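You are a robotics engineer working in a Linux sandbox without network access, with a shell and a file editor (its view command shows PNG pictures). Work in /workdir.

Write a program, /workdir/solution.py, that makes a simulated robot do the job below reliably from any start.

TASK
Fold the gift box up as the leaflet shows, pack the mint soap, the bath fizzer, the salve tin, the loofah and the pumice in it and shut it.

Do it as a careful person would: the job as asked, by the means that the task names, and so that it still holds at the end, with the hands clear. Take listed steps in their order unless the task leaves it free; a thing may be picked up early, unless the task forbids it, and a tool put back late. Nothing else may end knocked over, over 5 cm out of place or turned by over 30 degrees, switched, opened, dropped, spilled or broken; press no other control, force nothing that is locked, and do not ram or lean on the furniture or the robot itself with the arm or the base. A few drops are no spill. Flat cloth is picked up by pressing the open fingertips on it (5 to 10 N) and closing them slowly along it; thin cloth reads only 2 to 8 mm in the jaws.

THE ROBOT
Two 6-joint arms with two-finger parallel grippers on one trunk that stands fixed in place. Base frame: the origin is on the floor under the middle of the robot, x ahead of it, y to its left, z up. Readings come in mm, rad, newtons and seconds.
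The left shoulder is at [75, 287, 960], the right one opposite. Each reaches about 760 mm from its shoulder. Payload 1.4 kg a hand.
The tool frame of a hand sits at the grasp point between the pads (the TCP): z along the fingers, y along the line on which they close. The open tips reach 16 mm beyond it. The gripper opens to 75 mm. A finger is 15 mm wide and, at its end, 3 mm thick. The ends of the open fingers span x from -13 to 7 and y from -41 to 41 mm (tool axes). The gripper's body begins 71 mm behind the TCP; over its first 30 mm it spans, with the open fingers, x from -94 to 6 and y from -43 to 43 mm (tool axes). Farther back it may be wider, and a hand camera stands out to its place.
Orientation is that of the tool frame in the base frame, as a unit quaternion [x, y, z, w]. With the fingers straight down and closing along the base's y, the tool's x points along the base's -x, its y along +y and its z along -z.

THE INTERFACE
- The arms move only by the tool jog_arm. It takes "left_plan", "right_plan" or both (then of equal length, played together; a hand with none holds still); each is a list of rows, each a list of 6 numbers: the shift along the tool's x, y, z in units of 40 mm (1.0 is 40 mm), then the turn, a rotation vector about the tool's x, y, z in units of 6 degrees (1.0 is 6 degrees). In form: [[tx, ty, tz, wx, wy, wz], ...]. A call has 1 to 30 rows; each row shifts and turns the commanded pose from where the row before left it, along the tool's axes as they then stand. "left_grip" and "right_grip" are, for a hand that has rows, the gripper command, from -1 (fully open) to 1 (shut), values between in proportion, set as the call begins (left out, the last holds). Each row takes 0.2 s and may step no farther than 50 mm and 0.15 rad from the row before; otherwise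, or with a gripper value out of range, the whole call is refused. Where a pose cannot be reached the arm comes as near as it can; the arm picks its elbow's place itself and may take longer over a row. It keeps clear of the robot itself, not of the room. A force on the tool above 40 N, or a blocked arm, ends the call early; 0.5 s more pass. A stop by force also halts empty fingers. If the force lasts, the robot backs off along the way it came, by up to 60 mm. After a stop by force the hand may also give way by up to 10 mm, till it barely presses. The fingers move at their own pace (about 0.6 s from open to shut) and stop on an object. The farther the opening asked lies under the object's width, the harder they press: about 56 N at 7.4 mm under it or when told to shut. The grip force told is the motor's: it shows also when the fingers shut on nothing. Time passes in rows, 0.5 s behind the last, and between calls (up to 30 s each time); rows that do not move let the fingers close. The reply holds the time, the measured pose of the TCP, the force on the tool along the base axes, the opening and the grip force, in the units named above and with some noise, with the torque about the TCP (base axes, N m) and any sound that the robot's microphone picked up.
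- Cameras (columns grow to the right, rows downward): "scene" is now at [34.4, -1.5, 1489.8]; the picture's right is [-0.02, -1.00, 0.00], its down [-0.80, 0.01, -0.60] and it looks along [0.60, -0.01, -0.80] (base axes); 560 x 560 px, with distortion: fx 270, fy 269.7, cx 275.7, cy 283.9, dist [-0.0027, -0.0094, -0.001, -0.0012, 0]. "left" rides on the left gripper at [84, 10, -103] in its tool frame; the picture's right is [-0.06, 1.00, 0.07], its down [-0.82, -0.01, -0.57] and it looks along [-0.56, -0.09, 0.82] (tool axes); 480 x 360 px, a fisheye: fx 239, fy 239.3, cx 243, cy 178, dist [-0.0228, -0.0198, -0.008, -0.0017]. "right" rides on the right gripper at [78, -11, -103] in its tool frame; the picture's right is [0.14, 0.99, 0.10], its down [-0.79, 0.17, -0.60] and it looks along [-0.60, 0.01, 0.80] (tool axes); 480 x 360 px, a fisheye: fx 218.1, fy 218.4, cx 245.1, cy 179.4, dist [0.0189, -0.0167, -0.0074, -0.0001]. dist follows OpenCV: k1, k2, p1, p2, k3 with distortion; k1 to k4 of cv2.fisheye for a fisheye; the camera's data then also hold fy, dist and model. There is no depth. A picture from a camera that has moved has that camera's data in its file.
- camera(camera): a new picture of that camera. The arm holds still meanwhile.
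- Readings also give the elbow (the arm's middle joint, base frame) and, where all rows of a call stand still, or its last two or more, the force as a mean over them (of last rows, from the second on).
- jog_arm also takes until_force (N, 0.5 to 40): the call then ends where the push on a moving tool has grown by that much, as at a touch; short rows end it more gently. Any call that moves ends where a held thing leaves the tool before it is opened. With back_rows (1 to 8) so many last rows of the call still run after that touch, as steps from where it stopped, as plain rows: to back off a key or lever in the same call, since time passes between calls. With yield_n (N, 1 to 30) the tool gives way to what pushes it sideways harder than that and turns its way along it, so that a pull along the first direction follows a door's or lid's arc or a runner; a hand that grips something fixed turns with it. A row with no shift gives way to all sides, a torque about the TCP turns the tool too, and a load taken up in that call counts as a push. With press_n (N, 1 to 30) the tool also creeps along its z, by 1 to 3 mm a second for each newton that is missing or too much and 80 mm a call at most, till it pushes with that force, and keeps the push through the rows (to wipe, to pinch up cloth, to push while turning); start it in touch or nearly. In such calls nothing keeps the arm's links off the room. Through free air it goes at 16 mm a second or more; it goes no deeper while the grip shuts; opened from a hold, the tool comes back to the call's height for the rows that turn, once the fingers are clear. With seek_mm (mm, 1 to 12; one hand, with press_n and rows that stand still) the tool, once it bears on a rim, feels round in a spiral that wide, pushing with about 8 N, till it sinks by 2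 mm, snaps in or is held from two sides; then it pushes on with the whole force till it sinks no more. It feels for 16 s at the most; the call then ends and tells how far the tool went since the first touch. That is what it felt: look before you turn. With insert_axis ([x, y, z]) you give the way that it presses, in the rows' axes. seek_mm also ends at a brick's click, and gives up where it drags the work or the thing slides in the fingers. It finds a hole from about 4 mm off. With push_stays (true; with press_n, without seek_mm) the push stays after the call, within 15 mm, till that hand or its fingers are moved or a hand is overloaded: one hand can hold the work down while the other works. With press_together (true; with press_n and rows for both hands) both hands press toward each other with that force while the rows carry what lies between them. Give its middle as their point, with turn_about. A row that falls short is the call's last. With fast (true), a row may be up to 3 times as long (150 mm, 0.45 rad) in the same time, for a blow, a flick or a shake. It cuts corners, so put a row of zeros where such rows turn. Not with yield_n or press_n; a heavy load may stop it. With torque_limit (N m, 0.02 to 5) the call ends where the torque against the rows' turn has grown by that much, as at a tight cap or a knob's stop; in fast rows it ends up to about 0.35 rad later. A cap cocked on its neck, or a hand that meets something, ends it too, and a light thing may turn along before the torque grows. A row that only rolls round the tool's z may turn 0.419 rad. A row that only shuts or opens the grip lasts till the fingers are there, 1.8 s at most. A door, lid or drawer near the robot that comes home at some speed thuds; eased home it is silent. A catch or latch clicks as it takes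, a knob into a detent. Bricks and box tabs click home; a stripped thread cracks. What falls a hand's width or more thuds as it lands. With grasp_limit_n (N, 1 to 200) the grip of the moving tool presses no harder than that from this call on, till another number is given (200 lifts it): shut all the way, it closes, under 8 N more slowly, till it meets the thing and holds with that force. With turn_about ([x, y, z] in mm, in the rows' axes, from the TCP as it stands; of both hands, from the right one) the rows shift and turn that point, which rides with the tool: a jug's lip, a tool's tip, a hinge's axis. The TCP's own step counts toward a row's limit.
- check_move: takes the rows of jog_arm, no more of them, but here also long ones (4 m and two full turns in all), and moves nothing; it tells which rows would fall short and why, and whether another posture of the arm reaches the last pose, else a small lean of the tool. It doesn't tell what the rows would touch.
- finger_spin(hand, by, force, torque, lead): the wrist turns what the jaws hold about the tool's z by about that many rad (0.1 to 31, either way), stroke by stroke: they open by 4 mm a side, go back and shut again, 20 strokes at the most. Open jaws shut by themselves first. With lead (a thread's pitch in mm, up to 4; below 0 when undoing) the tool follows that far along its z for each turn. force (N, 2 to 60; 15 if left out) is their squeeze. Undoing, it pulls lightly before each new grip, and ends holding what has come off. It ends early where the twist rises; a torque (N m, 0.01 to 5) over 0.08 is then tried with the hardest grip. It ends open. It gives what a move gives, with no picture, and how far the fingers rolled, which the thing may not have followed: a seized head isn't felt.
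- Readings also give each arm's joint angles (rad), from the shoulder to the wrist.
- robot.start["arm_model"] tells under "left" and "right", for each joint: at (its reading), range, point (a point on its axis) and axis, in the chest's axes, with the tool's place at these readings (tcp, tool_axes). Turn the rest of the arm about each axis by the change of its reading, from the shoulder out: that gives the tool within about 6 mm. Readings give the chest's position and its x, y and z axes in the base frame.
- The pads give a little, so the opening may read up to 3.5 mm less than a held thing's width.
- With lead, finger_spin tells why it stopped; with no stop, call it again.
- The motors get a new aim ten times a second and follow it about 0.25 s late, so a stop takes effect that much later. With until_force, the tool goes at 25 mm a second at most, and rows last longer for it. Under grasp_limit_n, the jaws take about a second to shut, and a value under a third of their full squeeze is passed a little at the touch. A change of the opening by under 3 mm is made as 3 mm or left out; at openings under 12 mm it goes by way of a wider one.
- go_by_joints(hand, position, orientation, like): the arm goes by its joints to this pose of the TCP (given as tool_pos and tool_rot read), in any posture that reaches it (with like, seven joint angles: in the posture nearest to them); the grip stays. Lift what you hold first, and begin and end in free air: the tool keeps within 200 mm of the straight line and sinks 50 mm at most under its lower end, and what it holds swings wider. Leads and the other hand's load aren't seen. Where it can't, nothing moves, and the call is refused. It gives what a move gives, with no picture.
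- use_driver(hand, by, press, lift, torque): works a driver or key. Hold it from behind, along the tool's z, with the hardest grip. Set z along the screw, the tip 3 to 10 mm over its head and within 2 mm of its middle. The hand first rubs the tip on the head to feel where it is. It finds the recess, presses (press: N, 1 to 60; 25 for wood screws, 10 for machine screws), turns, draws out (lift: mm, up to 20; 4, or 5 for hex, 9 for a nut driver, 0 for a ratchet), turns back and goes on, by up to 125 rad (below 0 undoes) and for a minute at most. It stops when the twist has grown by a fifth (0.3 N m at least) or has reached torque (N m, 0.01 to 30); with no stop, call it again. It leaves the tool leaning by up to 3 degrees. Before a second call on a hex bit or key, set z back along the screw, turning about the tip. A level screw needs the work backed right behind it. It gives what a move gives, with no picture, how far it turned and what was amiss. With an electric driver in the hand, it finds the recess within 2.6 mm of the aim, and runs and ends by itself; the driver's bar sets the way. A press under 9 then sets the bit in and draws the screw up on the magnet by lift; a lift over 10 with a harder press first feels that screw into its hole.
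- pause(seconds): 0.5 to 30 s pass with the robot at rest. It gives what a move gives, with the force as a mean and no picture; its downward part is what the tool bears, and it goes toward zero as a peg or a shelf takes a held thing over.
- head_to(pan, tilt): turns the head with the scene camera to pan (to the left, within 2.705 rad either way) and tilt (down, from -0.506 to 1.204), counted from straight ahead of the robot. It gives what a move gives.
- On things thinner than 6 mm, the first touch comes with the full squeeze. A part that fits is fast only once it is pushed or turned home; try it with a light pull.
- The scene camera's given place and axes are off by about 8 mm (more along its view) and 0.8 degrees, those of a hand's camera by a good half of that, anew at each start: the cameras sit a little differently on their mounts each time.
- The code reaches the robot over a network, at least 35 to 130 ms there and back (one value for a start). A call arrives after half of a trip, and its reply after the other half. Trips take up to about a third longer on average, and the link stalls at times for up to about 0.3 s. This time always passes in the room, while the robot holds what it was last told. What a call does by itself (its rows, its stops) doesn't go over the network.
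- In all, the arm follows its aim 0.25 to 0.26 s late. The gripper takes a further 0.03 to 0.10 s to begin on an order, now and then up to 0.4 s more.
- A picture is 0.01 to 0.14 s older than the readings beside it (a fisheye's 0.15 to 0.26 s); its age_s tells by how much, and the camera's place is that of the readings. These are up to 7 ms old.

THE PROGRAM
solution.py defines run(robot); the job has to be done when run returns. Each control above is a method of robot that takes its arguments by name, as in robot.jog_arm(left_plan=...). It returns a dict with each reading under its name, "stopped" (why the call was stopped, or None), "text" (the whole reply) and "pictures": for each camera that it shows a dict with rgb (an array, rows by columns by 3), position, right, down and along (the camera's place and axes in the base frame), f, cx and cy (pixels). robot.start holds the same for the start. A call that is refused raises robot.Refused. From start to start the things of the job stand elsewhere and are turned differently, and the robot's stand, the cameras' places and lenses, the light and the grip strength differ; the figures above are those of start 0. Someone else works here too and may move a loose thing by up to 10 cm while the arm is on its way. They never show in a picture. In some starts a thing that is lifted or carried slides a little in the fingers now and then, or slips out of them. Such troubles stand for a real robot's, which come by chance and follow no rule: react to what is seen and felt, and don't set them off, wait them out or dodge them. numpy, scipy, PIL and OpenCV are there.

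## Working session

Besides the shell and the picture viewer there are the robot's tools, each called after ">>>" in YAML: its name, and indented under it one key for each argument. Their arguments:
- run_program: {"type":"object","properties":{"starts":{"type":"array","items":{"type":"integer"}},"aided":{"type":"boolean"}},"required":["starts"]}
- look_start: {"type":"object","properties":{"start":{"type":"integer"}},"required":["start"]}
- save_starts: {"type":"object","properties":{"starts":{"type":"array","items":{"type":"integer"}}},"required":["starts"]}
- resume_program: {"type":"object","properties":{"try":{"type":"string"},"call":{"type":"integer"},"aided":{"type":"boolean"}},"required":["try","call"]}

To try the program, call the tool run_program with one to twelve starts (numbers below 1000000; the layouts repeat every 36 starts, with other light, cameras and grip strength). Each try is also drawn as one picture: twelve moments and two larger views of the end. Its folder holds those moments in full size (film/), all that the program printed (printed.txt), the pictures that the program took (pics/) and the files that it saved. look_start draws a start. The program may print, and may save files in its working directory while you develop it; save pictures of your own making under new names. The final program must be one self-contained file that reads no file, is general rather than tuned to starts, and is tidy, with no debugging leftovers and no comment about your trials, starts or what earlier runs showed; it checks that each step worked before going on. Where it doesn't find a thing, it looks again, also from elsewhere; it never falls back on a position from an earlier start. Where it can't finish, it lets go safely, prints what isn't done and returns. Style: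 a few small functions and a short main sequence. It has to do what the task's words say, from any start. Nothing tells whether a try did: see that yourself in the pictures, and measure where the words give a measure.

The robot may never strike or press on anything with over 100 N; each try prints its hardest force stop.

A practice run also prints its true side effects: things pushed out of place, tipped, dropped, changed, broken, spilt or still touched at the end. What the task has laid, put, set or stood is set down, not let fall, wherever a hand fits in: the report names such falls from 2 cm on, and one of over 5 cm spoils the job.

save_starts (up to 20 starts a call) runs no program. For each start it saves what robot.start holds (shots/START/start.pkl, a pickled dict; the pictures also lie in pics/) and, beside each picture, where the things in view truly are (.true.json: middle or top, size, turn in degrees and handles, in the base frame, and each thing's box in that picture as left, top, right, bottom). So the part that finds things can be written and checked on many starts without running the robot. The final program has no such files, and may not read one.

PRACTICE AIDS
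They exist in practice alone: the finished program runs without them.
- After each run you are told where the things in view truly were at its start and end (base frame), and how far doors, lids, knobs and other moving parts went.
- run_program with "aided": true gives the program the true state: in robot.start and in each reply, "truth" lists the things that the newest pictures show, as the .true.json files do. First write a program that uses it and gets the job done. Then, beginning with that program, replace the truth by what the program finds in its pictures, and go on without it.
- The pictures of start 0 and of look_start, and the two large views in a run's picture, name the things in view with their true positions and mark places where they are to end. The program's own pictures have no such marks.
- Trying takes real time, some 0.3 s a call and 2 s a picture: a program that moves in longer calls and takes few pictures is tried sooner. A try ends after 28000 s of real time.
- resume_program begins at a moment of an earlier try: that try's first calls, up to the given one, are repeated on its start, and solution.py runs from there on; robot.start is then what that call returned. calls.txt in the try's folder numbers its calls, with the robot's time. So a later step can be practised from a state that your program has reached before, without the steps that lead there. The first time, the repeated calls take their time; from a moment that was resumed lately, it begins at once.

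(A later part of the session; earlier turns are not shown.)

>>> run_program:
  starts: [36,37,39,43,53,58]
  aided: true

```text
start 36: the program ran to its end; ended at 1494 s after 927 calls; force stops 0; side effects: none; picture: runs/106_start36/film.png
truly, at the start (base frame, mm): gift box middle [422.0, 148.0, 744.0], turned -59.0 degrees; mint soap middle [589.0, -46.0, 763.0], turned -141.0 degrees; gift box inside top [423.0, 149.0, 745.0], turned -59.0 degrees; bath fizzer middle [509.0, -97.0, 763.0], turned -143.0 degrees; salve tin middle [536.0, -184.0, 763.0], turned -26.0 degrees; loofah middle [595.0, -113.0, 764.0]; pumice middle [451.0, -149.0, 762.0], turned 83.0 degrees; gift box front wall middle [334.0, 96.0, 744.0], turned to -0.0 degrees (shut 90.0, open 0.0); gift box wall top middle [310.0, 82.0, 744.0], turned to -0.0 degrees (shut 90.0, open 0.0); gift box inner wall middle [287.0, 68.0, 744.0], turned to -0.0 degrees (shut 90.0, open 0.0); gift box left front ear middle [272.0, 200.0, 744.0], turned to -0.0 degrees (shut 90.0, open 0.0); gift box left side middle [360.0, 252.0, 744.0], turned to 0.0 degrees (shut 90.0, open 0.0); gift box right front ear middle [395.0, -8.0, 744.0], turned to -0.0 degrees (shut 90.0, open 0.0); gift box right side middle [483.0, 43.0, 744.0], turned to 0.0 degrees (shut 90.0, open 0.0); treats board middle [534.0, -125.0, 747.0], turned -63.0 degrees; gift box back wall middle [509.0, 199.0, 744.0], turned to -0.0 degrees (shut 90.0, open 0.0)
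truly, at the end (base frame, mm): gift box middle [348.0, 69.0, 744.0], turned -12.0 degrees; mint soap middle [351.0, 56.0, 757.0], turned 152.0 degrees; gift box inside top [348.0, 71.0, 745.0], turned -12.0 degrees; bath fizzer middle [376.0, 101.0, 756.0], turned 55.0 degrees; salve tin middle [313.0, 116.0, 756.0], turned 51.0 degrees; loofah middle [300.0, 62.0, 757.0]; pumice middle [399.0, 31.0, 756.0], turned 128.0 degrees; gift box left back ear middle [296.0, 155.0, 768.0], turned to 89.4 degrees (shut 90.0, open 0.0)
truly, parts that move: gift box front wall turns from 90 (shut) to 0 (open) degrees: -0 at the start, -0 to 90.6 on the way, 89.5 at the end; gift box wall top turns from 90 (shut) to 0 (open) degrees: -0 at the start, -0.2 to 97.8 on the way, 82.6 at the end; gift box inner wall turns from 90 (shut) to 0 (open) degrees: -0 at the start, -0 to 111.7 on the way, 96.5 at the end; gift box left front ear turns from 90 (shut) to 0 (open) degrees: -0 at the start, -26.7 to 154 on the way, 89.6 at the end; gift box left side turns from 90 (shut) to 0 (open) degrees: 0 at the start, 0 to 147.3 on the way, 89.8 at the end; gift box right front ear turns from 90 (shut) to 0 (open) degrees: -0 at the start, -29.4 to 151.9 on the way, 89.6 at the end; gift box right side turns from 90 (shut) to 0 (open) degrees: 0 at the start, 0 to 148.5 on the way, 91 at the end; gift box back wall turns from 90 (shut) to 0 (open) degrees: -0 at the start, -1.3 to 87.6 on the way, 87.6 at the end

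start 37: the program ran to its end; ended at 1322 s after 894 calls; force stops 0; side effects: none; picture: runs/106_start37/film.png
truly, at the start (base frame, mm): gift box middle [365.0, 100.0, 746.0], turned -59.0 degrees; mint soap middle [437.0, -298.0, 764.0], turned 70.0 degrees; gift box inside top [366.0, 100.0, 748.0], turned -59.0 degrees; bath fizzer middle [386.0, -233.0, 766.0], turned 90.0 degrees; salve tin middle [439.0, -161.0, 765.0], turned 143.0 degrees; loofah middle [499.0, -220.0, 766.0]; pumice middle [514.0, -146.0, 765.0], turned -90.0 degrees; gift box front wall middle [278.0, 47.0, 746.0], turned to -0.0 degrees (shut 90.0, open 0.0); gift box wall top middle [255.0, 32.0, 746.0], turned to -0.0 degrees (shut 90.0, open 0.0); gift box inner wall middle [231.0, 18.0, 746.0], turned to -0.0 degrees (shut 90.0, open 0.0); gift box left side middle [302.0, 203.0, 746.0], turned to 0.0 degrees (shut 90.0, open 0.0); gift box left front ear middle [214.0, 149.0, 746.0], turned to -0.0 degrees (shut 90.0, open 0.0); gift box right side middle [428.0, -4.0, 746.0], turned to 0.0 degrees (shut 90.0, open 0.0); gift box back wall middle [451.0, 152.0, 746.0], turned to -0.0 degrees (shut 90.0, open 0.0); gift box right front ear middle [340.0, -57.0, 746.0], turned to -0.0 degrees (shut 90.0, open 0.0); treats board middle [473.0, -206.0, 749.0], turned 129.0 degrees
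truly, at the end (base frame, mm): gift box middle [347.0, 84.0, 746.0], turned -12.0 degrees; mint soap middle [394.0, 47.0, 758.0], turned 140.0 degrees; gift box inside top [348.0, 86.0, 748.0], turned -12.0 degrees; bath fizzer middle [373.0, 111.0, 760.0], turned 35.0 degrees; salve tin middle [336.0, 59.0, 759.0], turned 118.0 degrees; loofah middle [316.0, 116.0, 760.0]; pumice middle [284.0, 68.0, 759.0], turned -160.0 degrees; treats board middle [473.0, -206.0, 749.0], turned 129.0 degrees; gift box left back ear middle [295.0, 170.0, 770.0], turned to 89.5 degrees (shut 90.0, open 0.0); gift box back wall middle [363.0, 160.0, 771.0], turned to 87.6 degrees (shut 90.0, open 0.0)
truly, parts that move: gift box front wall turns from 90 (shut) to 0 (open) degrees: -0 at the start, -0.4 to 90.9 on the way, 89.4 at the end; gift box wall top turns from 90 (shut) to 0 (open) degrees: -0 at the start, -0.2 to 97.9 on the way, 84.6 at the end; gift box inner wall turns from 90 (shut) to 0 (open) degrees: -0 at the start, -0 to 109.5 on the way, 94.5 at the end; gift box left side turns from 90 (shut) to 0 (open) degrees: 0 at the start, 0 to 148.8 on the way, 90.3 at the end; gift box left front ear turns from 90 (shut) to 0 (open) degrees: -0 at the start, -30.3 to 140.7 on the way, 89.6 at the end; gift box right side turns from 90 (shut) to 0 (open) degrees: 0 at the start, 0 to 148.5 on the way, 90.5 at the end; gift box back wall turns from 90 (shut) to 0 (open) degrees: -0 at the start, -1.4 to 87.7 on the way, 87.6 at the end; gift box right front ear turns from 90 (shut) to 0 (open) degrees: -0 at the start, -29 to 151.5 on the way, 89.6 at the end

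start 39: the program ran to its end; ended at 1363 s after 847 calls; force stops 0; side effects: none; picture: runs/106_start39/film.png
truly, at the start (base frame, mm): gift box middle [349.0, 164.0, 751.0], turned -94.0 degrees; mint soap middle [293.0, -120.0, 769.0], turned -58.0 degrees; gift box inside top [350.0, 164.0, 753.0], turned -94.0 degrees; bath fizzer middle [351.0, -84.0, 770.0], turned 64.0 degrees; salve tin middle [330.0, -213.0, 768.0], turned 44.0 degrees; loofah middle [383.0, -174.0, 770.0]; pumice middle [418.0, -235.0, 769.0], turned -6.0 degrees; treats board middle [363.0, -175.0, 754.0], turned 37.0 degrees; gift box right side middle [341.0, 43.0, 751.0], turned to 0.0 degrees (shut 90.0, open 0.0); gift box front wall middle [248.0, 170.0, 751.0], turned to -0.0 degrees (shut 90.0, open 0.0); gift box right front ear middle [239.0, 50.0, 751.0], turned to -0.0 degrees (shut 90.0, open 0.0); gift box wall top middle [220.0, 172.0, 751.0], turned to -0.0 degrees (shut 90.0, open 0.0); gift box back wall middle [450.0, 158.0, 751.0], turned to -0.0 degrees (shut 90.0, open 0.0); gift box right back ear middle [442.0, 37.0, 751.0], turned to 0.0 degrees (shut 90.0, open 0.0); gift box inner wall middle [192.0, 174.0, 751.0], turned to -0.0 degrees (shut 90.0, open 0.0); gift box left side middle [356.0, 285.0, 751.0], turned to 0.0 degrees (shut 90.0, open 0.0)
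truly, at the end (base frame, mm): gift box middle [356.0, 87.0, 751.0], turned -12.0 degrees; mint soap middle [402.0, 49.0, 763.0], turned -38.0 degrees; gift box inside top [357.0, 88.0, 753.0], turned -12.0 degrees; bath fizzer middle [356.0, 66.0, 764.0], turned 52.0 degrees; salve tin middle [406.0, 117.0, 763.0], turned 115.0 degrees; loofah middle [342.0, 123.0, 765.0]; pumice middle [297.0, 68.0, 764.0], turned 12.0 degrees; treats board middle [363.0, -175.0, 754.0], turned 37.0 degrees; gift box left back ear middle [304.0, 172.0, 775.0], turned to 89.5 degrees (shut 90.0, open 0.0); gift box back wall middle [372.0, 163.0, 776.0], turned to 87.5 degrees (shut 90.0, open 0.0)
truly, parts that move: gift box right side turns from 90 (shut) to 0 (open) degrees: 0 at the start, 0 to 148.8 on the way, 90.4 at the end; gift box front wall turns from 90 (shut) to 0 (open) degrees: -0 at the start, -0.9 to 91 on the way, 89.4 at the end; gift box right front ear turns from 90 (shut) to 0 (open) degrees: -0 at the start, -30.6 to 153.4 on the way, 89.6 at the end; gift box wall top turns from 90 (shut) to 0 (open) degrees: -0 at the start, -0.1 to 97.7 on the way, 87.4 at the end; gift box back wall turns from 90 (shut) to 0 (open) degrees: -0 at the start, -1.4 to 87.9 on the way, 87.5 at the end; gift box right back ear turns from 90 (shut) to 0 (open) degrees: 0 at the start, -31.1 to 157.2 on the way, 87.7 at the end; gift box inner wall turns from 90 (shut) to 0 (open) degrees: -0 at the start, -0 to 109.7 on the way, 91.8 at the end; gift box left side turns from 90 (shut) to 0 (open) degrees: 0 at the start, 0 to 148.3 on the way, 91.5 at the end

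start 43: the program ran to its end; ended at 1878 s after 1183 calls; force stops 0; side effects: salve tin was let fall 5 cm into its place; picture: runs/106_start43/film.png
truly, at the start (base frame, mm): gift box middle [358.0, 343.0, 747.0], turned -76.0 degrees; mint soap middle [372.0, 74.0, 764.0], turned 19.0 degrees; gift box inside top [359.0, 344.0, 748.0], turned -76.0 degrees; bath fizzer middle [480.0, 27.0, 765.0], turned -118.0 degrees; salve tin middle [456.0, 83.0, 764.0], turned 66.0 degrees; loofah middle [397.0, 4.0, 766.0]; pumice middle [442.0, -61.0, 765.0], turned 137.0 degrees; gift box right side middle [386.0, 226.0, 747.0], turned to 0.0 degrees (shut 90.0, open 0.0); gift box right front ear middle [287.0, 202.0, 747.0], turned to -0.0 degrees (shut 90.0, open 0.0); gift box right back ear middle [484.0, 249.0, 747.0], turned to 0.0 degrees (shut 90.0, open 0.0); gift box front wall middle [259.0, 320.0, 747.0], turned to -0.0 degrees (shut 90.0, open 0.0); gift box back wall middle [456.0, 367.0, 747.0], turned to -0.0 degrees (shut 90.0, open 0.0); gift box wall top middle [232.0, 313.0, 747.0], turned to -0.0 degrees (shut 90.0, open 0.0); gift box inner wall middle [206.0, 307.0, 747.0], turned to -0.0 degrees (shut 90.0, open 0.0); gift box right lid wing middle [579.0, 283.0, 747.0], turned to 0.0 degrees (shut 90.0, open 0.0); gift box left side middle [329.0, 461.0, 747.0], turned to 0.0 degrees (shut 90.0, open 0.0)
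truly, at the end (base frame, mm): gift box middle [357.0, 231.0, 747.0], turned 0.0 degrees; mint soap middle [306.0, 200.0, 758.0], turned 29.0 degrees; gift box inside top [357.0, 233.0, 748.0], turned 0.0 degrees; bath fizzer middle [406.0, 272.0, 759.0], turned -103.0 degrees; salve tin middle [440.0, 131.0, 772.0], turned -141.0 degrees; loofah middle [406.0, 201.0, 760.0]; pumice middle [313.0, 271.0, 759.0], turned 72.0 degrees; gift box lid flap middle [355.0, 488.0, 831.0], turned to 71.8 degrees (shut 90.0, open 0.0); gift box left lid wing middle [265.0, 417.0, 806.0], turned to 92.7 degrees (shut 90.0, open 0.0); gift box lid middle [356.0, 421.0, 788.0], turned to -1.1 degrees (shut 90.0, open 0.0); gift box right lid wing middle [447.0, 418.0, 806.0], turned to 93.6 degrees (shut 90.0, open 0.0); gift box left back ear middle [288.0, 306.0, 770.0], turned to 86.3 degrees (shut 90.0, open 0.0); gift box back wall middle [357.0, 331.0, 755.0], turned to 20.5 degrees (shut 90.0, open 0.0); gift box right back ear middle [425.0, 304.0, 771.0], turned to 90.7 degrees (shut 90.0, open 0.0); gift box left side middle [261.0, 230.0, 771.0], turned to 91.3 degrees (shut 90.0, open 0.0); gift box right side middle [453.0, 232.0, 771.0], turned to 90.6 degrees (shut 90.0, open 0.0)
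truly, parts that move: gift box right side turns from 90 (shut) to 0 (open) degrees: 0 at the start, 0 to 148.7 on the way, 90.6 at the end; gift box right front ear turns from 90 (shut) to 0 (open) degrees: -0 at the start, -29.9 to 160.8 on the way, 89.6 at the end; gift box right back ear turns from 90 (shut) to 0 (open) degrees: 0 at the start, -30.5 to 161.1 on the way, 90.7 at the end; gift box front wall turns from 90 (shut) to 0 (open) degrees: -0 at the start, -0.4 to 90.6 on the way, 89.4 at the end; gift box back wall turns from 90 (shut) to 0 (open) degrees: -0 at the start, -1.4 to 53 on the way, 20.5 at the end; gift box wall top turns from 90 (shut) to 0 (open) degrees: -0 at the start, -0.1 to 97.6 on the way, 93.3 at the end; gift box inner wall turns from 90 (shut) to 0 (open) degrees: -0 at the start, -0 to 109.7 on the way, 85.8 at the end; gift box right lid wing turns from 90 (shut) to 0 (open) degrees: 0 at the start, 0 to 157.3 on the way, 93.6 at the end

start 53: the program ran to its end; ended at 1269 s after 842 calls; force stops 0; side effects: none; picture: runs/106_start53/film.png
truly, at the start (base frame, mm): gift box middle [429.0, 198.0, 749.0], turned -107.0 degrees; mint soap middle [402.0, -143.0, 766.0], turned 87.0 degrees; gift box inside top [431.0, 198.0, 750.0], turned -107.0 degrees; bath fizzer middle [246.0, -113.0, 768.0], turned -148.0 degrees; salve tin middle [298.0, -190.0, 768.0], turned -120.0 degrees; loofah middle [334.0, -103.0, 768.0]; pumice middle [236.0, -174.0, 767.0], turned 92.0 degrees; treats board middle [308.0, -146.0, 752.0], turned 81.0 degrees; gift box right front ear middle [297.0, 112.0, 749.0], turned to -0.0 degrees (shut 90.0, open 0.0); gift box front wall middle [332.0, 227.0, 749.0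], turned to -0.0 degrees (shut 90.0, open 0.0); gift box right side middle [395.0, 82.0, 749.0], turned to 0.0 degrees (shut 90.0, open 0.0); gift box wall top middle [306.0, 235.0, 749.0], turned to -0.0 degrees (shut 90.0, open 0.0); gift box inner wall middle [279.0, 243.0, 749.0], turned to -0.0 degrees (shut 90.0, open 0.0); gift box right back ear middle [491.0, 54.0, 749.0], turned to 0.0 degrees (shut 90.0, open 0.0); gift box left front ear middle [366.0, 344.0, 749.0], turned to -0.0 degrees (shut 90.0, open 0.0); gift box back wall middle [526.0, 169.0, 749.0], turned to -0.0 degrees (shut 90.0, open 0.0)
truly, at the end (base frame, mm): gift box middle [356.0, 85.0, 749.0], turned -12.0 degrees; gift box inside top [357.0, 86.0, 750.0], turned -12.0 degrees; loofah middle [409.0, 117.0, 762.0]; pumice middle [300.0, 68.0, 761.0], turned 21.0 degrees; treats board middle [308.0, -146.0, 752.0], turned 81.0 degrees; gift box left back ear middle [304.0, 170.0, 773.0], turned to 89.5 degrees (shut 90.0, open 0.0); gift box back wall middle [372.0, 161.0, 774.0], turned to 87.5 degrees (shut 90.0, open 0.0)
truly, parts that move: gift box right front ear turns from 90 (shut) to 0 (open) degrees: -0 at the start, -26.6 to 151.5 on the way, 89.6 at the end; gift box front wall turns from 90 (shut) to 0 (open) degrees: -0 at the start, -0 to 90.6 on the way, 89.4 at the end; gift box right side turns from 90 (shut) to 0 (open) degrees: 0 at the start, 0 to 147.3 on the way, 90.5 at the end; gift box wall top turns from 90 (shut) to 0 (open) degrees: -0 at the start, -0 to 97.4 on the way, 91.5 at the end; gift box inner wall turns from 90 (shut) to 0 (open) degrees: -0 at the start, -0 to 106 on the way, 87.7 at the end; gift box right back ear turns from 90 (shut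) to 0 (open) degrees: 0 at the start, -27.1 to 166 on the way, 92.1 at the end; gift box left front ear turns from 90 (shut) to 0 (open) degrees: -0 at the start, -27.8 to 149.2 on the way, 89.6 at the end; gift box back wall turns from 90 (shut) to 0 (open) degrees: -0 at the start, -1.3 to 88 on the way, 87.5 at the end

start 58: the program ran to its end; ended at 1276 s after 833 calls; force stops 0; side effects: none; picture: runs/106_start58/film.png
truly, at the start (base frame, mm): gift box middle [274.0, 236.0, 743.0], turned 36.0 degrees; mint soap middle [291.0, -101.0, 762.0], turned -48.0 degrees; gift box inside top [273.0, 237.0, 745.0], turned 36.0 degrees; bath fizzer middle [365.0, -128.0, 762.0], turned -24.0 degrees; salve tin middle [307.0, -30.0, 761.0], turned 136.0 degrees; loofah middle [357.0, -63.0, 762.0]; pumice middle [436.0, -63.0, 762.0], turned -21.0 degrees; gift box front wall middle [333.0, 154.0, 743.0], turned to -0.0 degrees (shut 90.0, open 0.0); gift box wall top middle [350.0, 131.0, 743.0], turned to -0.0 degrees (shut 90.0, open 0.0); gift box inner wall middle [366.0, 109.0, 743.0], turned to -0.0 degrees (shut 90.0, open 0.0); gift box left front ear middle [236.0, 82.0, 743.0], turned to -0.0 degrees (shut 90.0, open 0.0); gift box left side middle [176.0, 164.0, 743.0], turned to 0.0 degrees (shut 90.0, open 0.0); treats board middle [362.0, -78.0, 746.0], turned 86.0 degrees; gift box right front ear middle [432.0, 224.0, 743.0], turned to -0.0 degrees (shut 90.0, open 0.0); gift box right side middle [372.0, 307.0, 743.0], turned to -0.0 degrees (shut 90.0, open 0.0); gift box back wall middle [214.0, 318.0, 743.0], turned to -0.0 degrees (shut 90.0, open 0.0)
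truly, at the end (base frame, mm): gift box middle [348.0, 185.0, 743.0], turned -2.0 degrees; mint soap middle [400.0, 222.0, 756.0], turned -119.0 degrees; gift box inside top [348.0, 187.0, 745.0], turned -2.0 degrees; salve tin middle [343.0, 176.0, 755.0], turned 120.0 degrees; loofah middle [306.0, 231.0, 756.0]; pumice middle [299.0, 167.0, 756.0], turned 112.0 degrees; gift box left back ear middle [281.0, 260.0, 767.0], turned to 89.5 degrees (shut 90.0, open 0.0); gift box back wall middle [350.0, 263.0, 768.0], turned to 87.5 degrees (shut 90.0, open 0.0); gift box right back ear middle [418.0, 257.0, 767.0], turned to 89.5 degrees (shut 90.0, open 0.0); gift box left lid wing middle [257.0, 192.0, 772.0], turned to 92.5 degrees (shut 90.0, open 0.0); gift box lid middle [348.0, 192.0, 791.0], turned to 93.4 degrees (shut 90.0, open 0.0); gift box left side middle [252.0, 188.0, 768.0], turned to 91.5 degrees (shut 90.0, open 0.0); gift box right lid wing middle [439.0, 187.0, 772.0], turned to 92.9 degrees (shut 90.0, open 0.0)
truly, parts that move: gift box front wall turns from 90 (shut) to 0 (open) degrees: -0 at the start, -0.8 to 90.9 on the way, 89.4 at the end; gift box wall top turns from 90 (shut) to 0 (open) degrees: -0 at the start, -0.2 to 97.3 on the way, 91 at the end; gift box inner wall turns from 90 (shut) to 0 (open) degrees: -0 at the start, -0 to 106.7 on the way, 88.2 at the end; gift box left front ear turns from 90 (shut) to 0 (open) degrees: -0 at the start, -22.6 to 141.7 on the way, 89.6 at the end; gift box left side turns from 90 (shut) to 0 (open) degrees: 0 at the start, 0 to 145.9 on the way, 91.5 at the end; gift box right front ear turns from 90 (shut) to 0 (open) degrees: -0 at the start, -37.4 to 153.2 on the way, 89.6 at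 the end; gift box right side turns from 90 (shut) to 0 (open) degrees: -0 at the start, -0 to 150.4 on the way, 90.6 at the end; gift box back wall turns from 90 (shut) to 0 (open) degrees: -0 at the start, -1.3 to 87.5 on the way, 87.5 at the end
```

```bash
cd /workdir && dev/L 6
```

```text
##### 106_start36 
box [421 147 743 31]  ls=16 ls=25/29 ls=63
81 lift L rs > rs=14 ERR [-12 9 1 0]  rs=20 rs=67
135 carry ll [384 210 -10] >  rs=88/92
172 bend L ls > ls=88 rs=73  rs=89 lfe=88 lbe=94 [396 153 20] rfe=87 [312 267 60] rbe=91 [372 229 35]
355 tip L front > front=22 
374 roll R 20 
RECOVER something is in the way front=52 top=47/35 inner=1/14 lbe=90/102 
404 roll R 27 ~~ 431 click, click > front=90 top=81 inner=98 lfe=90  [324 267 10]
459 lift L lw > lw=17 ERR [-7 -2 0 0]  lw=20 lw=32 lw=65 lw=93
551 lift L rw > rw=8/13 ERR [-11 8 0 1] 
568 carry lr [300 286 70] > ERR [9 -3 0 -1] 
585 lift L rw > rw=27 ERR [5 -5 0 -1]  rw=66 rw=94 flap=24/29 flap=67
685 tip L back > back=23 == pack 703 t=1139  [348 77 80]pumi loof bath salv mint mint 
slipped 82s 76l 74p 70m 69b 
896 shut L !913 > back=88 lid=95/91 flap=85 == end 927 t=1494 
##### 106_start37 
box [364 100 745 32]  ls=19 ls=30 ls=63 rs=17/21 rs=27/32
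121 carry ll [240 134 -30] > rs=27 
138 carry ll [336 229 -20] >  ls=88 rs=65 rs=88 lfe=80 lbe=93 [276 267 90] rbe=90 rfe=86 [348 134 45]
340 tip L front > front=19 
358 roll R 27 !383 > front=90 top=70/75 inner=108 lfe=90 rfe=90 
406 lock L > 
421 pinch R 27 ~~ 439 click, click > top=83 inner=96 
450 carry ll [264 229 0] >  lw=25 lw=65 lw=93 rw=24
540 carry lr [288 58 60] >  rw=67
577 carry lr [300 248 70] >  rw=93 flap=24 flap=66 flap=72
676 tip L back > back=22 == pack 695 t=1034  [348 96 80]mint pumi loof bath salv 
slipped 93s 88m 87l 86p 76b 
863 shut L !880 > back=88 lid=94/91 flap=85 == end 894 t=1322 
##### 106_start39 
box [348 164 750 -4]  ls=18 ls=29 ls=65 ls=88 rs=18/21 rs=30/34 rs=66 rs=88 lfe=78 lbe=93 [300 343 100] rbe=90 rfe=88
285 tip L front > front=18 ls=85/89  [372 191 45]
321 roll R 20 
RECOVER the fingers missed front=52 top=47/32 inner=17/39 ls=88 lfe=86 
357 carry ll [348 210 40] > top=46 inner=17/21 
374 roll R 27 ~~ 405 click, click > front=89 top=86/81 inner=93/99 lfe=90  lw=24 lw=64 [288 286 20]
470 lift L rw > rw=24 ERR [-7 -2 0 1]  lw=93 rw=66 rw=93 flap=23 flap=25
586 carry ll [360 96 70] > ERR [6 4 0 0]  flap=66 flap=72
642 tip L back > back=22 == pack 661 t=1067  [348 96 80]mint pumi loof salv bath 
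slipped 89b 86m 84l 81s 
816 shut L !833 > back=88 lid=94 flap=86 lbe=90/99 == end 847 t=1363 
##### 106_start43 
box [360 344 745 13]  ls=18 ls=27 ls=65 ls=88 rs=17 rs=25/30 rs=66
157 bend L rs > ls=87 rs=88/93 
175 tuck L lbe 0 > lbe=91/96 rs=80/93  [300 343 90]
215 tuck L rbe 50 > rs=89 rbe=92/98  rfe=92 [312 305 50] [324 400 -30]
296 tuck L lfe 100 > ls=89 lfe=86 
319 tip L front > front=21  [360 267 30]
356 roll R 27 ~~ 390 click, click > front=89 top=93/81 inner=86/99 lfe=90 rfe=90  lw=24 lw=29 lw=64
461 carry ll [324 286 10] >  lw=93 [300 286 70]
515 lift L rw > rs=90 rw=23  rw=29 rw=66 rw=94 flap=23
605 scoop L flap !! 622 L OOR the arm can't take that pose from this posture; > flap=67  flap=72
648 tip L back > back=22 == pack 667 t=1009  [348 229 90]mint pumi bath loof 
802 take L [-153 -103 9] lean0 salv [1 4 8] !808 
RECOVER stopped in row 4 (L ha 
RECOVER the treat is not there 
RECOVER the treat is not there 
RECOVER the treat is not there flap=72 
RECOVER the treat is not there 
RECOVER the treat is not there 
RECOVER the treat is not there 
RECOVER the treat is not there 
RECOVER the treat is not there 
RECOVER the treat is not there 
RECOVER the treat is not there 
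RECOVER the treat is not there 
RECOVER the treat is not there 
RECOVER the treat is not there 
RECOVER the treat is not there 
RECOVER the treat is not there 
END only 4 of the 5 treats are in the box 
##### 106_start53 
box [428 202 747 -17]  ls=17 ls=25 ls=64 ls=88 rs=17 rs=27/31 rs=64 rs=88 lfe=85 [276 134 25] [348 172 35] rfe=86 lbe=93 [348 172 -30] rbe=95
318 tip L front > front=21  [372 172 40]
354 roll R 20 ~~ 389 click, click > front=89 top=91/81 inner=88/99 lfe=90 rfe=90 
398 carry ll [264 267 0] >  rw=6 lw=10 lw=27 lw=65 lw=93 rw=25 rw=65 rw=92 flap=22
578 carry ll [336 115 70] >  flap=66 flap=71
634 tip L back > back=22 == pack 652 t=986  [348 96 80]mint pumi loof salv bath 
slipped 83m 82b 81l 68s 
811 shut L !828 > back=88 lid=94 flap=86 lbe=90/101 == end 842 t=1269 
##### 106_start58 
box [274 235 742 126]  rs=18 rs=27 rs=67 rs=89
99 carry lr [360 400 30] >  ls=19/24 ls=42/50 ls=65
174 bend L ls > ls=87 rs=73/77 
192 bend L rs > ls=86 rs=90  lbe=90 [468 229 90] lfe=80 [300 305 100] rfe=87 rbe=96 [360 248 40]
354 tip L front > front=20 
372 roll R 33 ~~ 406 click, click > front=89 top=90/81 inner=89/99 lfe=90 rs=90 
416 carry ll [288 286 10] > ls=90  lw=25 lw=65 lw=93 rw=24
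508 carry lr [300 248 70] >  rw=67 rw=93 flap=24
582 scoop L flap > flap=66 rs=90  flap=72
621 tip L back > back=23 == pack 639 t=964  [336 191 90]mint pumi bath loof salv !! 791 R OOR the arm would meet the other arm; short by 10. 
slipped 91m 80s 69l 
798 shut L !819 > back=88 lid=93 flap=86 ls=92 rbe=90/96 == end 833 t=1276 
```

```bash
cd /workdir; cat dev/pack.py; cat dev/main.py; cat dev/e1.py; cat dev/mk.py
```

```text
GRASP = vec(0, 0, 6)
WIDEST_TREAT = 57
EASY_REACH = 580
PLACES = np.array(list(product(np.arange(-33, 48, 4), np.arange(-60, 61, 4), [CARD])))


def finger_points(aim, opening):
    return (finger_edges(opening).reshape(-1, 3) - aim.point) @ aim.R.T + aim.place


def clearance(points, treats):
    """How far sets of points keep from the treats and from the box's walls."""
    u, v, w = np.moveaxis(points, -1, 0)
    rooms = [np.maximum(abs(np.maximum(abs(u - 1) - 74, abs(v) - 98)) - 4, w - 54)]
    rooms += [np.maximum(treat.room(points), w - treat.place[2] - 26) for treat in treats]
    return np.min(rooms, (0, -1))


def treat_grip(place, yaw, ahead, aside):
    return Aim(place + (0, 0, 13 + abs(aside) / 2), hand_turn(yaw, ahead, aside), point=GRASP)


def reach_left(rig, hand, aim, shifts):
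    """What the arm has to spare at an aim and above it, for each of some shifts."""
    box_R, box_p = rig.belief.box()
    p, R = aim.pose(box_R, box_p)
    p, R = p + shifts @ box_R.T, np.broadcast_to(R, (len(shifts), 3, 3))
    return np.minimum(*(rig.belief.slack(hand, p + (0, 0, lift), R) for lift in (0, 65))) - 4


def best_pick(rig, hand, lean, treat, others):
    """The score and the aim of the best grip with a lean; an oblong treat is best taken across."""
    def rated(skew):
        aim = treat_grip(treat.place, treat.heading + skew, *lean)
        reach, size = reach_left(rig, hand, aim, np.zeros((1, 3)))[0], span(treat, aim)
        room = clearance(finger_points(aim, size + 20), others)
        return min(reach, 6, 3 * reach) + min(room, 4) - (size - treat.width) / 2 - awkward, aim

    awkward = np.abs(lean) @ (0.13, 0.25) + (hand == "left")
    return max(map(rated, range(0, 360, 15)), key=lambda pick: pick[0])


def span(treat, aim):
    """The treat's size between the fingers."""
    return treat.width + (treat.length - treat.width) * abs(aim.R[:, 1] @ turn("z", treat.heading)[:, 0])


def best_put(rig, hand, lean, treat, lengthwise):
    """The score and the aim of the best free place in the box, corners first, and the treat as it will lie there."""
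    def rated(yaw):
        aim, heading = treat_grip(vec(0, 0, 0), yaw, *lean), yaw + 90 * lengthwise
        end = turn("z", heading)[:, 0] * (treat.length - treat.width) / 2
        fits = (abs(PLACES - (7, 0, 0)) + abs(end) + treat.width / 2 <= (58, 78, 99)).all(1)
        fingers = finger_points(aim, (treat.length if lengthwise else treat.width) + 8)
        rooms = [clearance(PLACES[:, None] + fingers, rig.packed), reach_left(rig, hand, aim, PLACES)]
        rooms += [other.room(PLACES + way * end) - treat.width / 2 + 3 for other in rig.packed for way in (1, -1)]
        room, last = np.min(rooms, 0), len(rig.packed) == TREAT_COUNT - 1
        score = room.clip(max=5) + (0.5 * room.clip(0, 16) if last else 0.08 * abs(PLACES - (7, 0, 0)).sum(1)) - 99 * ~fits
        place = PLACES[score.argmax()]
        return score.max(), aim.shifted(*place), Treat(place, heading, treat.length, treat.width)

    return max(map(rated, range(0, 360, 15)), key=lambda put: put[0])


def plan_packing(rig, treat, others):
    """The hand, the aims for picking and putting and the treat's place in the box; the hand keeps its lean, so the treat stays level."""
    best = (-np.inf,)
    for ahead, aside, hand in product((0, 10, -10, 20, -20, 30, -30), (0, 8, -8), ("right", "left")):
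        score, pick = best_pick(rig, hand, (ahead, aside), treat, [*others, *rig.packed])
        if score + 13 > best[0]:
            lengthwise = span(treat, pick) > treat.width + 0.9 * (treat.length - treat.width)
            more, put, laid = best_put(rig, hand, (ahead, aside), treat, lengthwise)
            if score + more > best[0]:
                best = (score + more, hand, pick, put, [laid])
    return best[1:]


def plan_drawing_near(rig, treat, others):
    """The like for only moving a far treat to the near part of its board."""
    R, p = rig.belief.box()
    middle = vec(*rig.table.board[:2], p[2] + BOARD_HEIGHT)
    place = R.T @ (middle + 45 * unit((SHOULDER["right"] - middle) * (1, 1, 0)) - p)
    _, pick = max((best_pick(rig, "right", (ahead, 0), treat, others) for ahead in (25, 32, 38, 43)), key=lambda pick: pick[0])
    return "right", pick, pick.shifted(*(place - treat.place)), []


def beyond_reach(rig, treat):
    """How much too far off a treat lies for either hand to take it with little lean."""
    R, p = rig.belief.box()
    return max(min(np.linalg.norm((R @ treat.place + p - SHOULDER[hand])[:2]) for hand in SIDE) - EASY_REACH, 0)


def seen_treats(rig, view, middle, reach, least):
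    """The treats that a picture shows clearly enough round a place, in the box's frame, each on the level it lies on."""
    (R, p), eye = rig.belief.box(), rig.belief.camera(view)[1]
    treats = spot_treats(rig.belief, view, R @ vec(*middle[:2], BOARD_HEIGHT) + p, reach, 2 if reach > 200 else 1.5)
    for treat in treats:
        on_board = (abs((treat.place - (*rig.table.board[:2], 0)) @ turn("z", rig.table.board[2]))[:2] < BOARD.max(0)).all()
        ray = treat.place + (0, 0, TREAT_HEIGHT) - eye
        treat.place = R.T @ (treat.place - (0 if on_board else BOARD_HEIGHT - 2) * ray / ray[2] - p)
        treat.heading -= rig.belief.get("box")[3]
        treat.score += 0.1 * on_board
    return sorted((treat for treat in treats if treat.score > least), key=lambda treat: -treat.score)


def overlaps(treat, others):
    return sum(other.room(treat.place) < 0 for other in others)


def unknown(treats, known=(), inside=False):
    """Those of some treats, inside or else outside the box, that are none of the known ones."""
    return [treat for treat in treats if not overlaps(treat, known) and (abs(treat.place[:2]) < (85, 105)).all() == inside]


def loose_treats(rig, failed):
    """The treats outside the box, seen from the head or else with a hand's camera; untried, near and big ones first."""
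    view = rig.overview()
    rig.table.find_board(rig.belief, view)
    R, p = rig.belief.box()
    board = R.T @ (vec(*rig.table.board[:2], p[2]) - p)
    treats = unknown(seen_treats(rig, view, 0.6 * board, 380, 0.63))
    for share in (1, 0.5, 0):
        if not unknown(treats, failed):
            rig.travel("right", Aim(p + R @ (share * board) + (40, 0, 150), DOWN), BASE, grip=OPEN)
            treats += unknown(seen_treats(rig, rig.picture("right"), share * board, 170, 0.66), treats)
    likeliest = sorted(treats, key=partial(overlaps, others=failed))[:TREAT_COUNT - len(rig.packed)]
    return sorted(likeliest, key=lambda treat: (overlaps(treat, failed), beyond_reach(rig, treat), -treat.length))


def look_into(rig, yaw):
    rig.approach("right", Aim((15, 0, 100), hand_turn(yaw, 12)))


def pack_ways():
    return [partial(look_into, yaw=yaw) for yaw in (-30, 0, 30, 60)]


def slipped_in(rig):
    """The treats that lie in the box without having been set down there."""
    pack_ways()[leeways_here(rig, pack_ways()).argmax()](rig)
    return unknown(seen_treats(rig, rig.picture("right"), np.zeros(3), 80, 0.66), rig.packed, inside=True)


def transfer(rig, treat, others, hand, pick, put):
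    """Take a treat with a gentle grip, carry it over the wall and set it down."""
    size = span(treat, pick)
    spare = np.clip(clearance(finger_points(pick, size + 20), others) - 6, 0, 8)
    rig.go(hand, pick.shifted(0, 0, 28), grip=size + 20 + 2 * spare)
    rig.settle(hand)
    rig.go(hand, pick)
    rig.check_place(hand, 10)
    rig.grip(hand, SHUT, 10)
    rig.check(hand, 12, size + 6)
    rig.go(hand, pick.shifted(0, 0, 67 - treat.place[2]))
    rig.travel(hand, put.shifted(0, 0, 64))
    rig.look(hand)
    set_down(rig, hand, put, size)


def set_down(rig, hand, put, size):
    """Let go of a treat on the box's floor, widely if it was squashed, and feel that the fingers come up empty."""
    squashed = rig.opening(hand) < 0.6 * size
    for opening in (WIDEST_TREAT + 7 if squashed else rig.opening(hand) + 9, OPEN):
        rig.go(hand, put.shifted(0, 0, 28))
        rig.settle(hand)
        rig.go(hand, put, speed=80)
        rig.check(hand, 12, size + 6)
        rig.grip(hand, opening)
        rig.go(hand, put.shifted(0, 0, 64))
        rig.grip(hand, SHUT, 10)
        if rig.opening(hand) < 8:
            return rig.go(hand, put.shifted(0, 0, 90))
    raise Unfinished("a treat sticks to the fingers")


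def fetch(rig, treat, *others):
    """Look at a treat closely, last from over the grip that will take it, and move it if it is one."""
    sightings = 0
    for _ in range(2):
        hand, pick, put, laid = (plan_drawing_near if beyond_reach(rig, treat) else plan_packing)(rig, treat, others)
        rig.park(OTHER[hand])
        rig.travel(hand, pick.shifted(*(vec(0, 0, 40) - 40 * pick.R[:, 2])), grip=OPEN, speed=220, grasp_limit_n=200)
        rig.resync(hand)
        for near in seen_treats(rig, rig.picture(hand), treat.place, 22, 0.58)[:1]:
            pick, treat, sightings = pick.shifted(*(near.place - treat.place)), near, sightings + 1
    if not sightings:
        raise Stopped("the treat is not there")
    transfer(rig, treat, others, hand, pick, put)
    rig.packed += laid


def pack(rig):
    """Put the treats in the box; one that is missing after a failed try may have slipped into it."""
    failed = []
    for _ in range(4 * TREAT_COUNT):
        if len(rig.packed) >= TREAT_COUNT:
            return
        treats = loose_treats(rig, failed)
        if failed and len(treats) + len(rig.packed) < TREAT_COUNT:
            rig.packed += slipped_in(rig)[:1]
        try:
            if treats:
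                fetch(rig, *treats)
        except Stopped:
            failed.append(treats[0])
            recover(rig)
    raise Unfinished(f"only {len(rig.packed)} of the {TREAT_COUNT} treats are in the box")


Stage = namedtuple("Stage", "task panels least ways front")
FOLDING = [
    Stage("raise the sides", ("left side", "right side"), 82, crease_ways, -20),
    Stage("tuck in the ears", [name for name in FOLDS if "ear" in name], 72, ear_ways, -20),
    Stage("crease the front wall", ("front",), 14, tip_ways, -115),
    Stage("roll the inner wall over", ("front",), 84, roll_ways, -72),
    Stage("press the tabs home", ("top",), 80, lock_ways, -72),
    Stage("fold the wings", ("left wing", "right wing"), 85, crease_ways, 20),
    Stage("fold the flap", ("flap",), 68, crease_ways, 20),
    Stage("crease the back wall", ("back",), 12, tip_ways, 20),
]
SHUTTING = Stage("shut the lid", ("lid",), 82, shut_ways, -76)
STAGES = FOLDING + [SHUTTING]


def calibrate(rig, hand):
    """Learn an arm's and its camera's errors from three looks at the blank."""
    s, (_, middle) = SIDE[hand], rig.belief.box()
    toward = (middle - SHOULDER[hand]) * (1, 1, 0)
    near = middle - unit(toward) * max(np.linalg.norm(toward) - 480, 0)
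    for x, y, z, *orientation in ((-10, 0, 130, -20, 0, 0), (0, 40, 70, -80, 10, 0), (0, 70, 70, 0, 5, -30)):
        place = vec(max(near[0], 330), *near[1:]) + (x, s * y, z)
        rig.travel(hand, Aim(place, hand_turn(*vec(*orientation) * (s, 1, s))), BASE, speed=220)
        rig.belief.see_box(rig.picture(hand))
    rig.park(hand)


def survey(rig):
    """Find the blank and the free room round it."""
    rig.move({hand: [PARK[hand]] for hand in SIDE}, frame=BASE)
    rig.belief.reset("box", (390, 150, 740, 30), (10, 10, 8, 2))
    rig.overview(lost=True)
    for hand in SIDE:
        calibrate(rig, hand)
    view = rig.overview()
    rig.table = Table(rig.belief, view)


def outcomes_of_stop(name):
    """How the box may be folded after the work on a panel was broken off."""
    if name in ("front", "top"):
        return [{}, FLAT]
    return [{}, *({name: (angle, 12)} for angle in (25, 55, 85))] + [AJAR, CLOSED] * (name == "lid")


def work_on(rig, stage, panels):
    """Make a stage's next move on the handiest of some panels."""
    folds = rig.belief.folds()
    later = ([after.ways(name) for after in STAGES[STAGES.index(stage) + 1:] for name in after.panels if name != "top"] + [pack_ways()])[:3]
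    name = max(panels, key=lambda name: min(leeways_here(rig, stage.ways(name, folds)).max(), ENOUGH))
    try:
        perform(rig, name, [stage.ways(name, folds), *map(stage.ways, sorted(panels, key=name.__ne__)), *later], stage.front)
    except Stopped:
        recover(rig, outcomes_of_stop(name))


def fold(rig, stage):
    """Work on a stage's panels until each is seen to stand at its angle by itself; a lost crease is made again."""
    for _ in range(4 + 6 * len(stage.panels)):
        folds = rig.belief.folds()
        left = [name for name in stage.panels if folds[name] < stage.least]
        if not left:
            return
        work_on(rig, next(due for due in STAGES if left[0] in due.panels and folds[left[0]] < due.least), left)
    raise Unfinished("the card does not stay folded")


def fill(rig):
    """Stand the box where it can be packed and shut, and pack it."""
    steps = [shut_ways("lid"), pack_ways()]
    if not rig.packed:
        bring_box(rig, steps, SHUTTING.front)
        make_room(rig, steps, SHUTTING.front)
    pack(rig)


def persist(rig, step):
    """Carry a step through, taking it up again after a stop."""
    for _ in range(3):
        try:
            return step(rig)
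        except Stopped:
            recover(rig)
    raise Unfinished("the hands are stopped again and again")


def withdraw(rig):
    for action in (rig.let_go, *[partial(rig.park, hand) for hand in SIDE]):
        with suppress(Stopped):
            action()


def run(robot):
    rig = Rig(robot)
    steps = {"find the blank": survey,
             **{stage.task: partial(fold, stage=stage) for stage in FOLDING},
             "pack the treats": fill,
             SHUTTING.task: partial(fold, stage=SHUTTING)}
    try:
        for task in list(steps):
            persist(rig, steps[task])
            del steps[task]
    except (Unfinished, robot.Refused) as trouble:
        print(f"Not done, as {trouble}: {', '.join(steps)}.")
    finally:
        withdraw(rig)
def main(rig):
    VERB[0]=0; DES[0]=80; BUDGET[0]=60
    if STAGE is None:
        persist(rig,survey); b=rig.robot.T.get('gift box')
        if b: rig.off=vec(*b['centre'],b['yaw']+90)-rig.belief.get('box')
        say('box',np.round(rig.belief.get('box')).astype(int))
    for stage in FOLDING: persist(rig,partial(fold,stage=stage))
    if len(rig.packed)<5:
        mark(rig,'pack'); persist(rig,fill); k=rig.packed; rig.packed=[]; slipped_in(rig); rig.park('right'); rig.packed=k
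    BUDGET[0]=3; persist(rig,partial(fold,stage=SHUTTING)); mark(rig,'end')
import zlib,sys,pickle,base64,glob,os
exp=sys.argv[1]; res='None'; st='None'
if len(sys.argv)>2:
    run=glob.glob(f'/workdir/runs/{int(sys.argv[2].split("_")[0]):03d}_start{sys.argv[2].split("_")[1] if "_" in sys.argv[2] else "*"}')[0]; m=pickle.load(open(run+'/marks.pkl','rb'))[sys.argv[3]]
    res=repr(base64.b64encode(zlib.compress(pickle.dumps(m)))); st=repr(sys.argv[3]); print(os.path.basename(run),'call',m['n'])
parts=[p for p in ('kin','vis','find','rig','plan','job','pack','main','dbg') if os.path.exists(f'/workdir/dev/{p}.py')]
open('/workdir/solution.py','w').write(''.join(open(f'/workdir/dev/{p}.py').read() for p in parts)+f'RESUME={res}\nSTAGE={st}\n'+open(f'/workdir/dev/{exp}.py').read())
```

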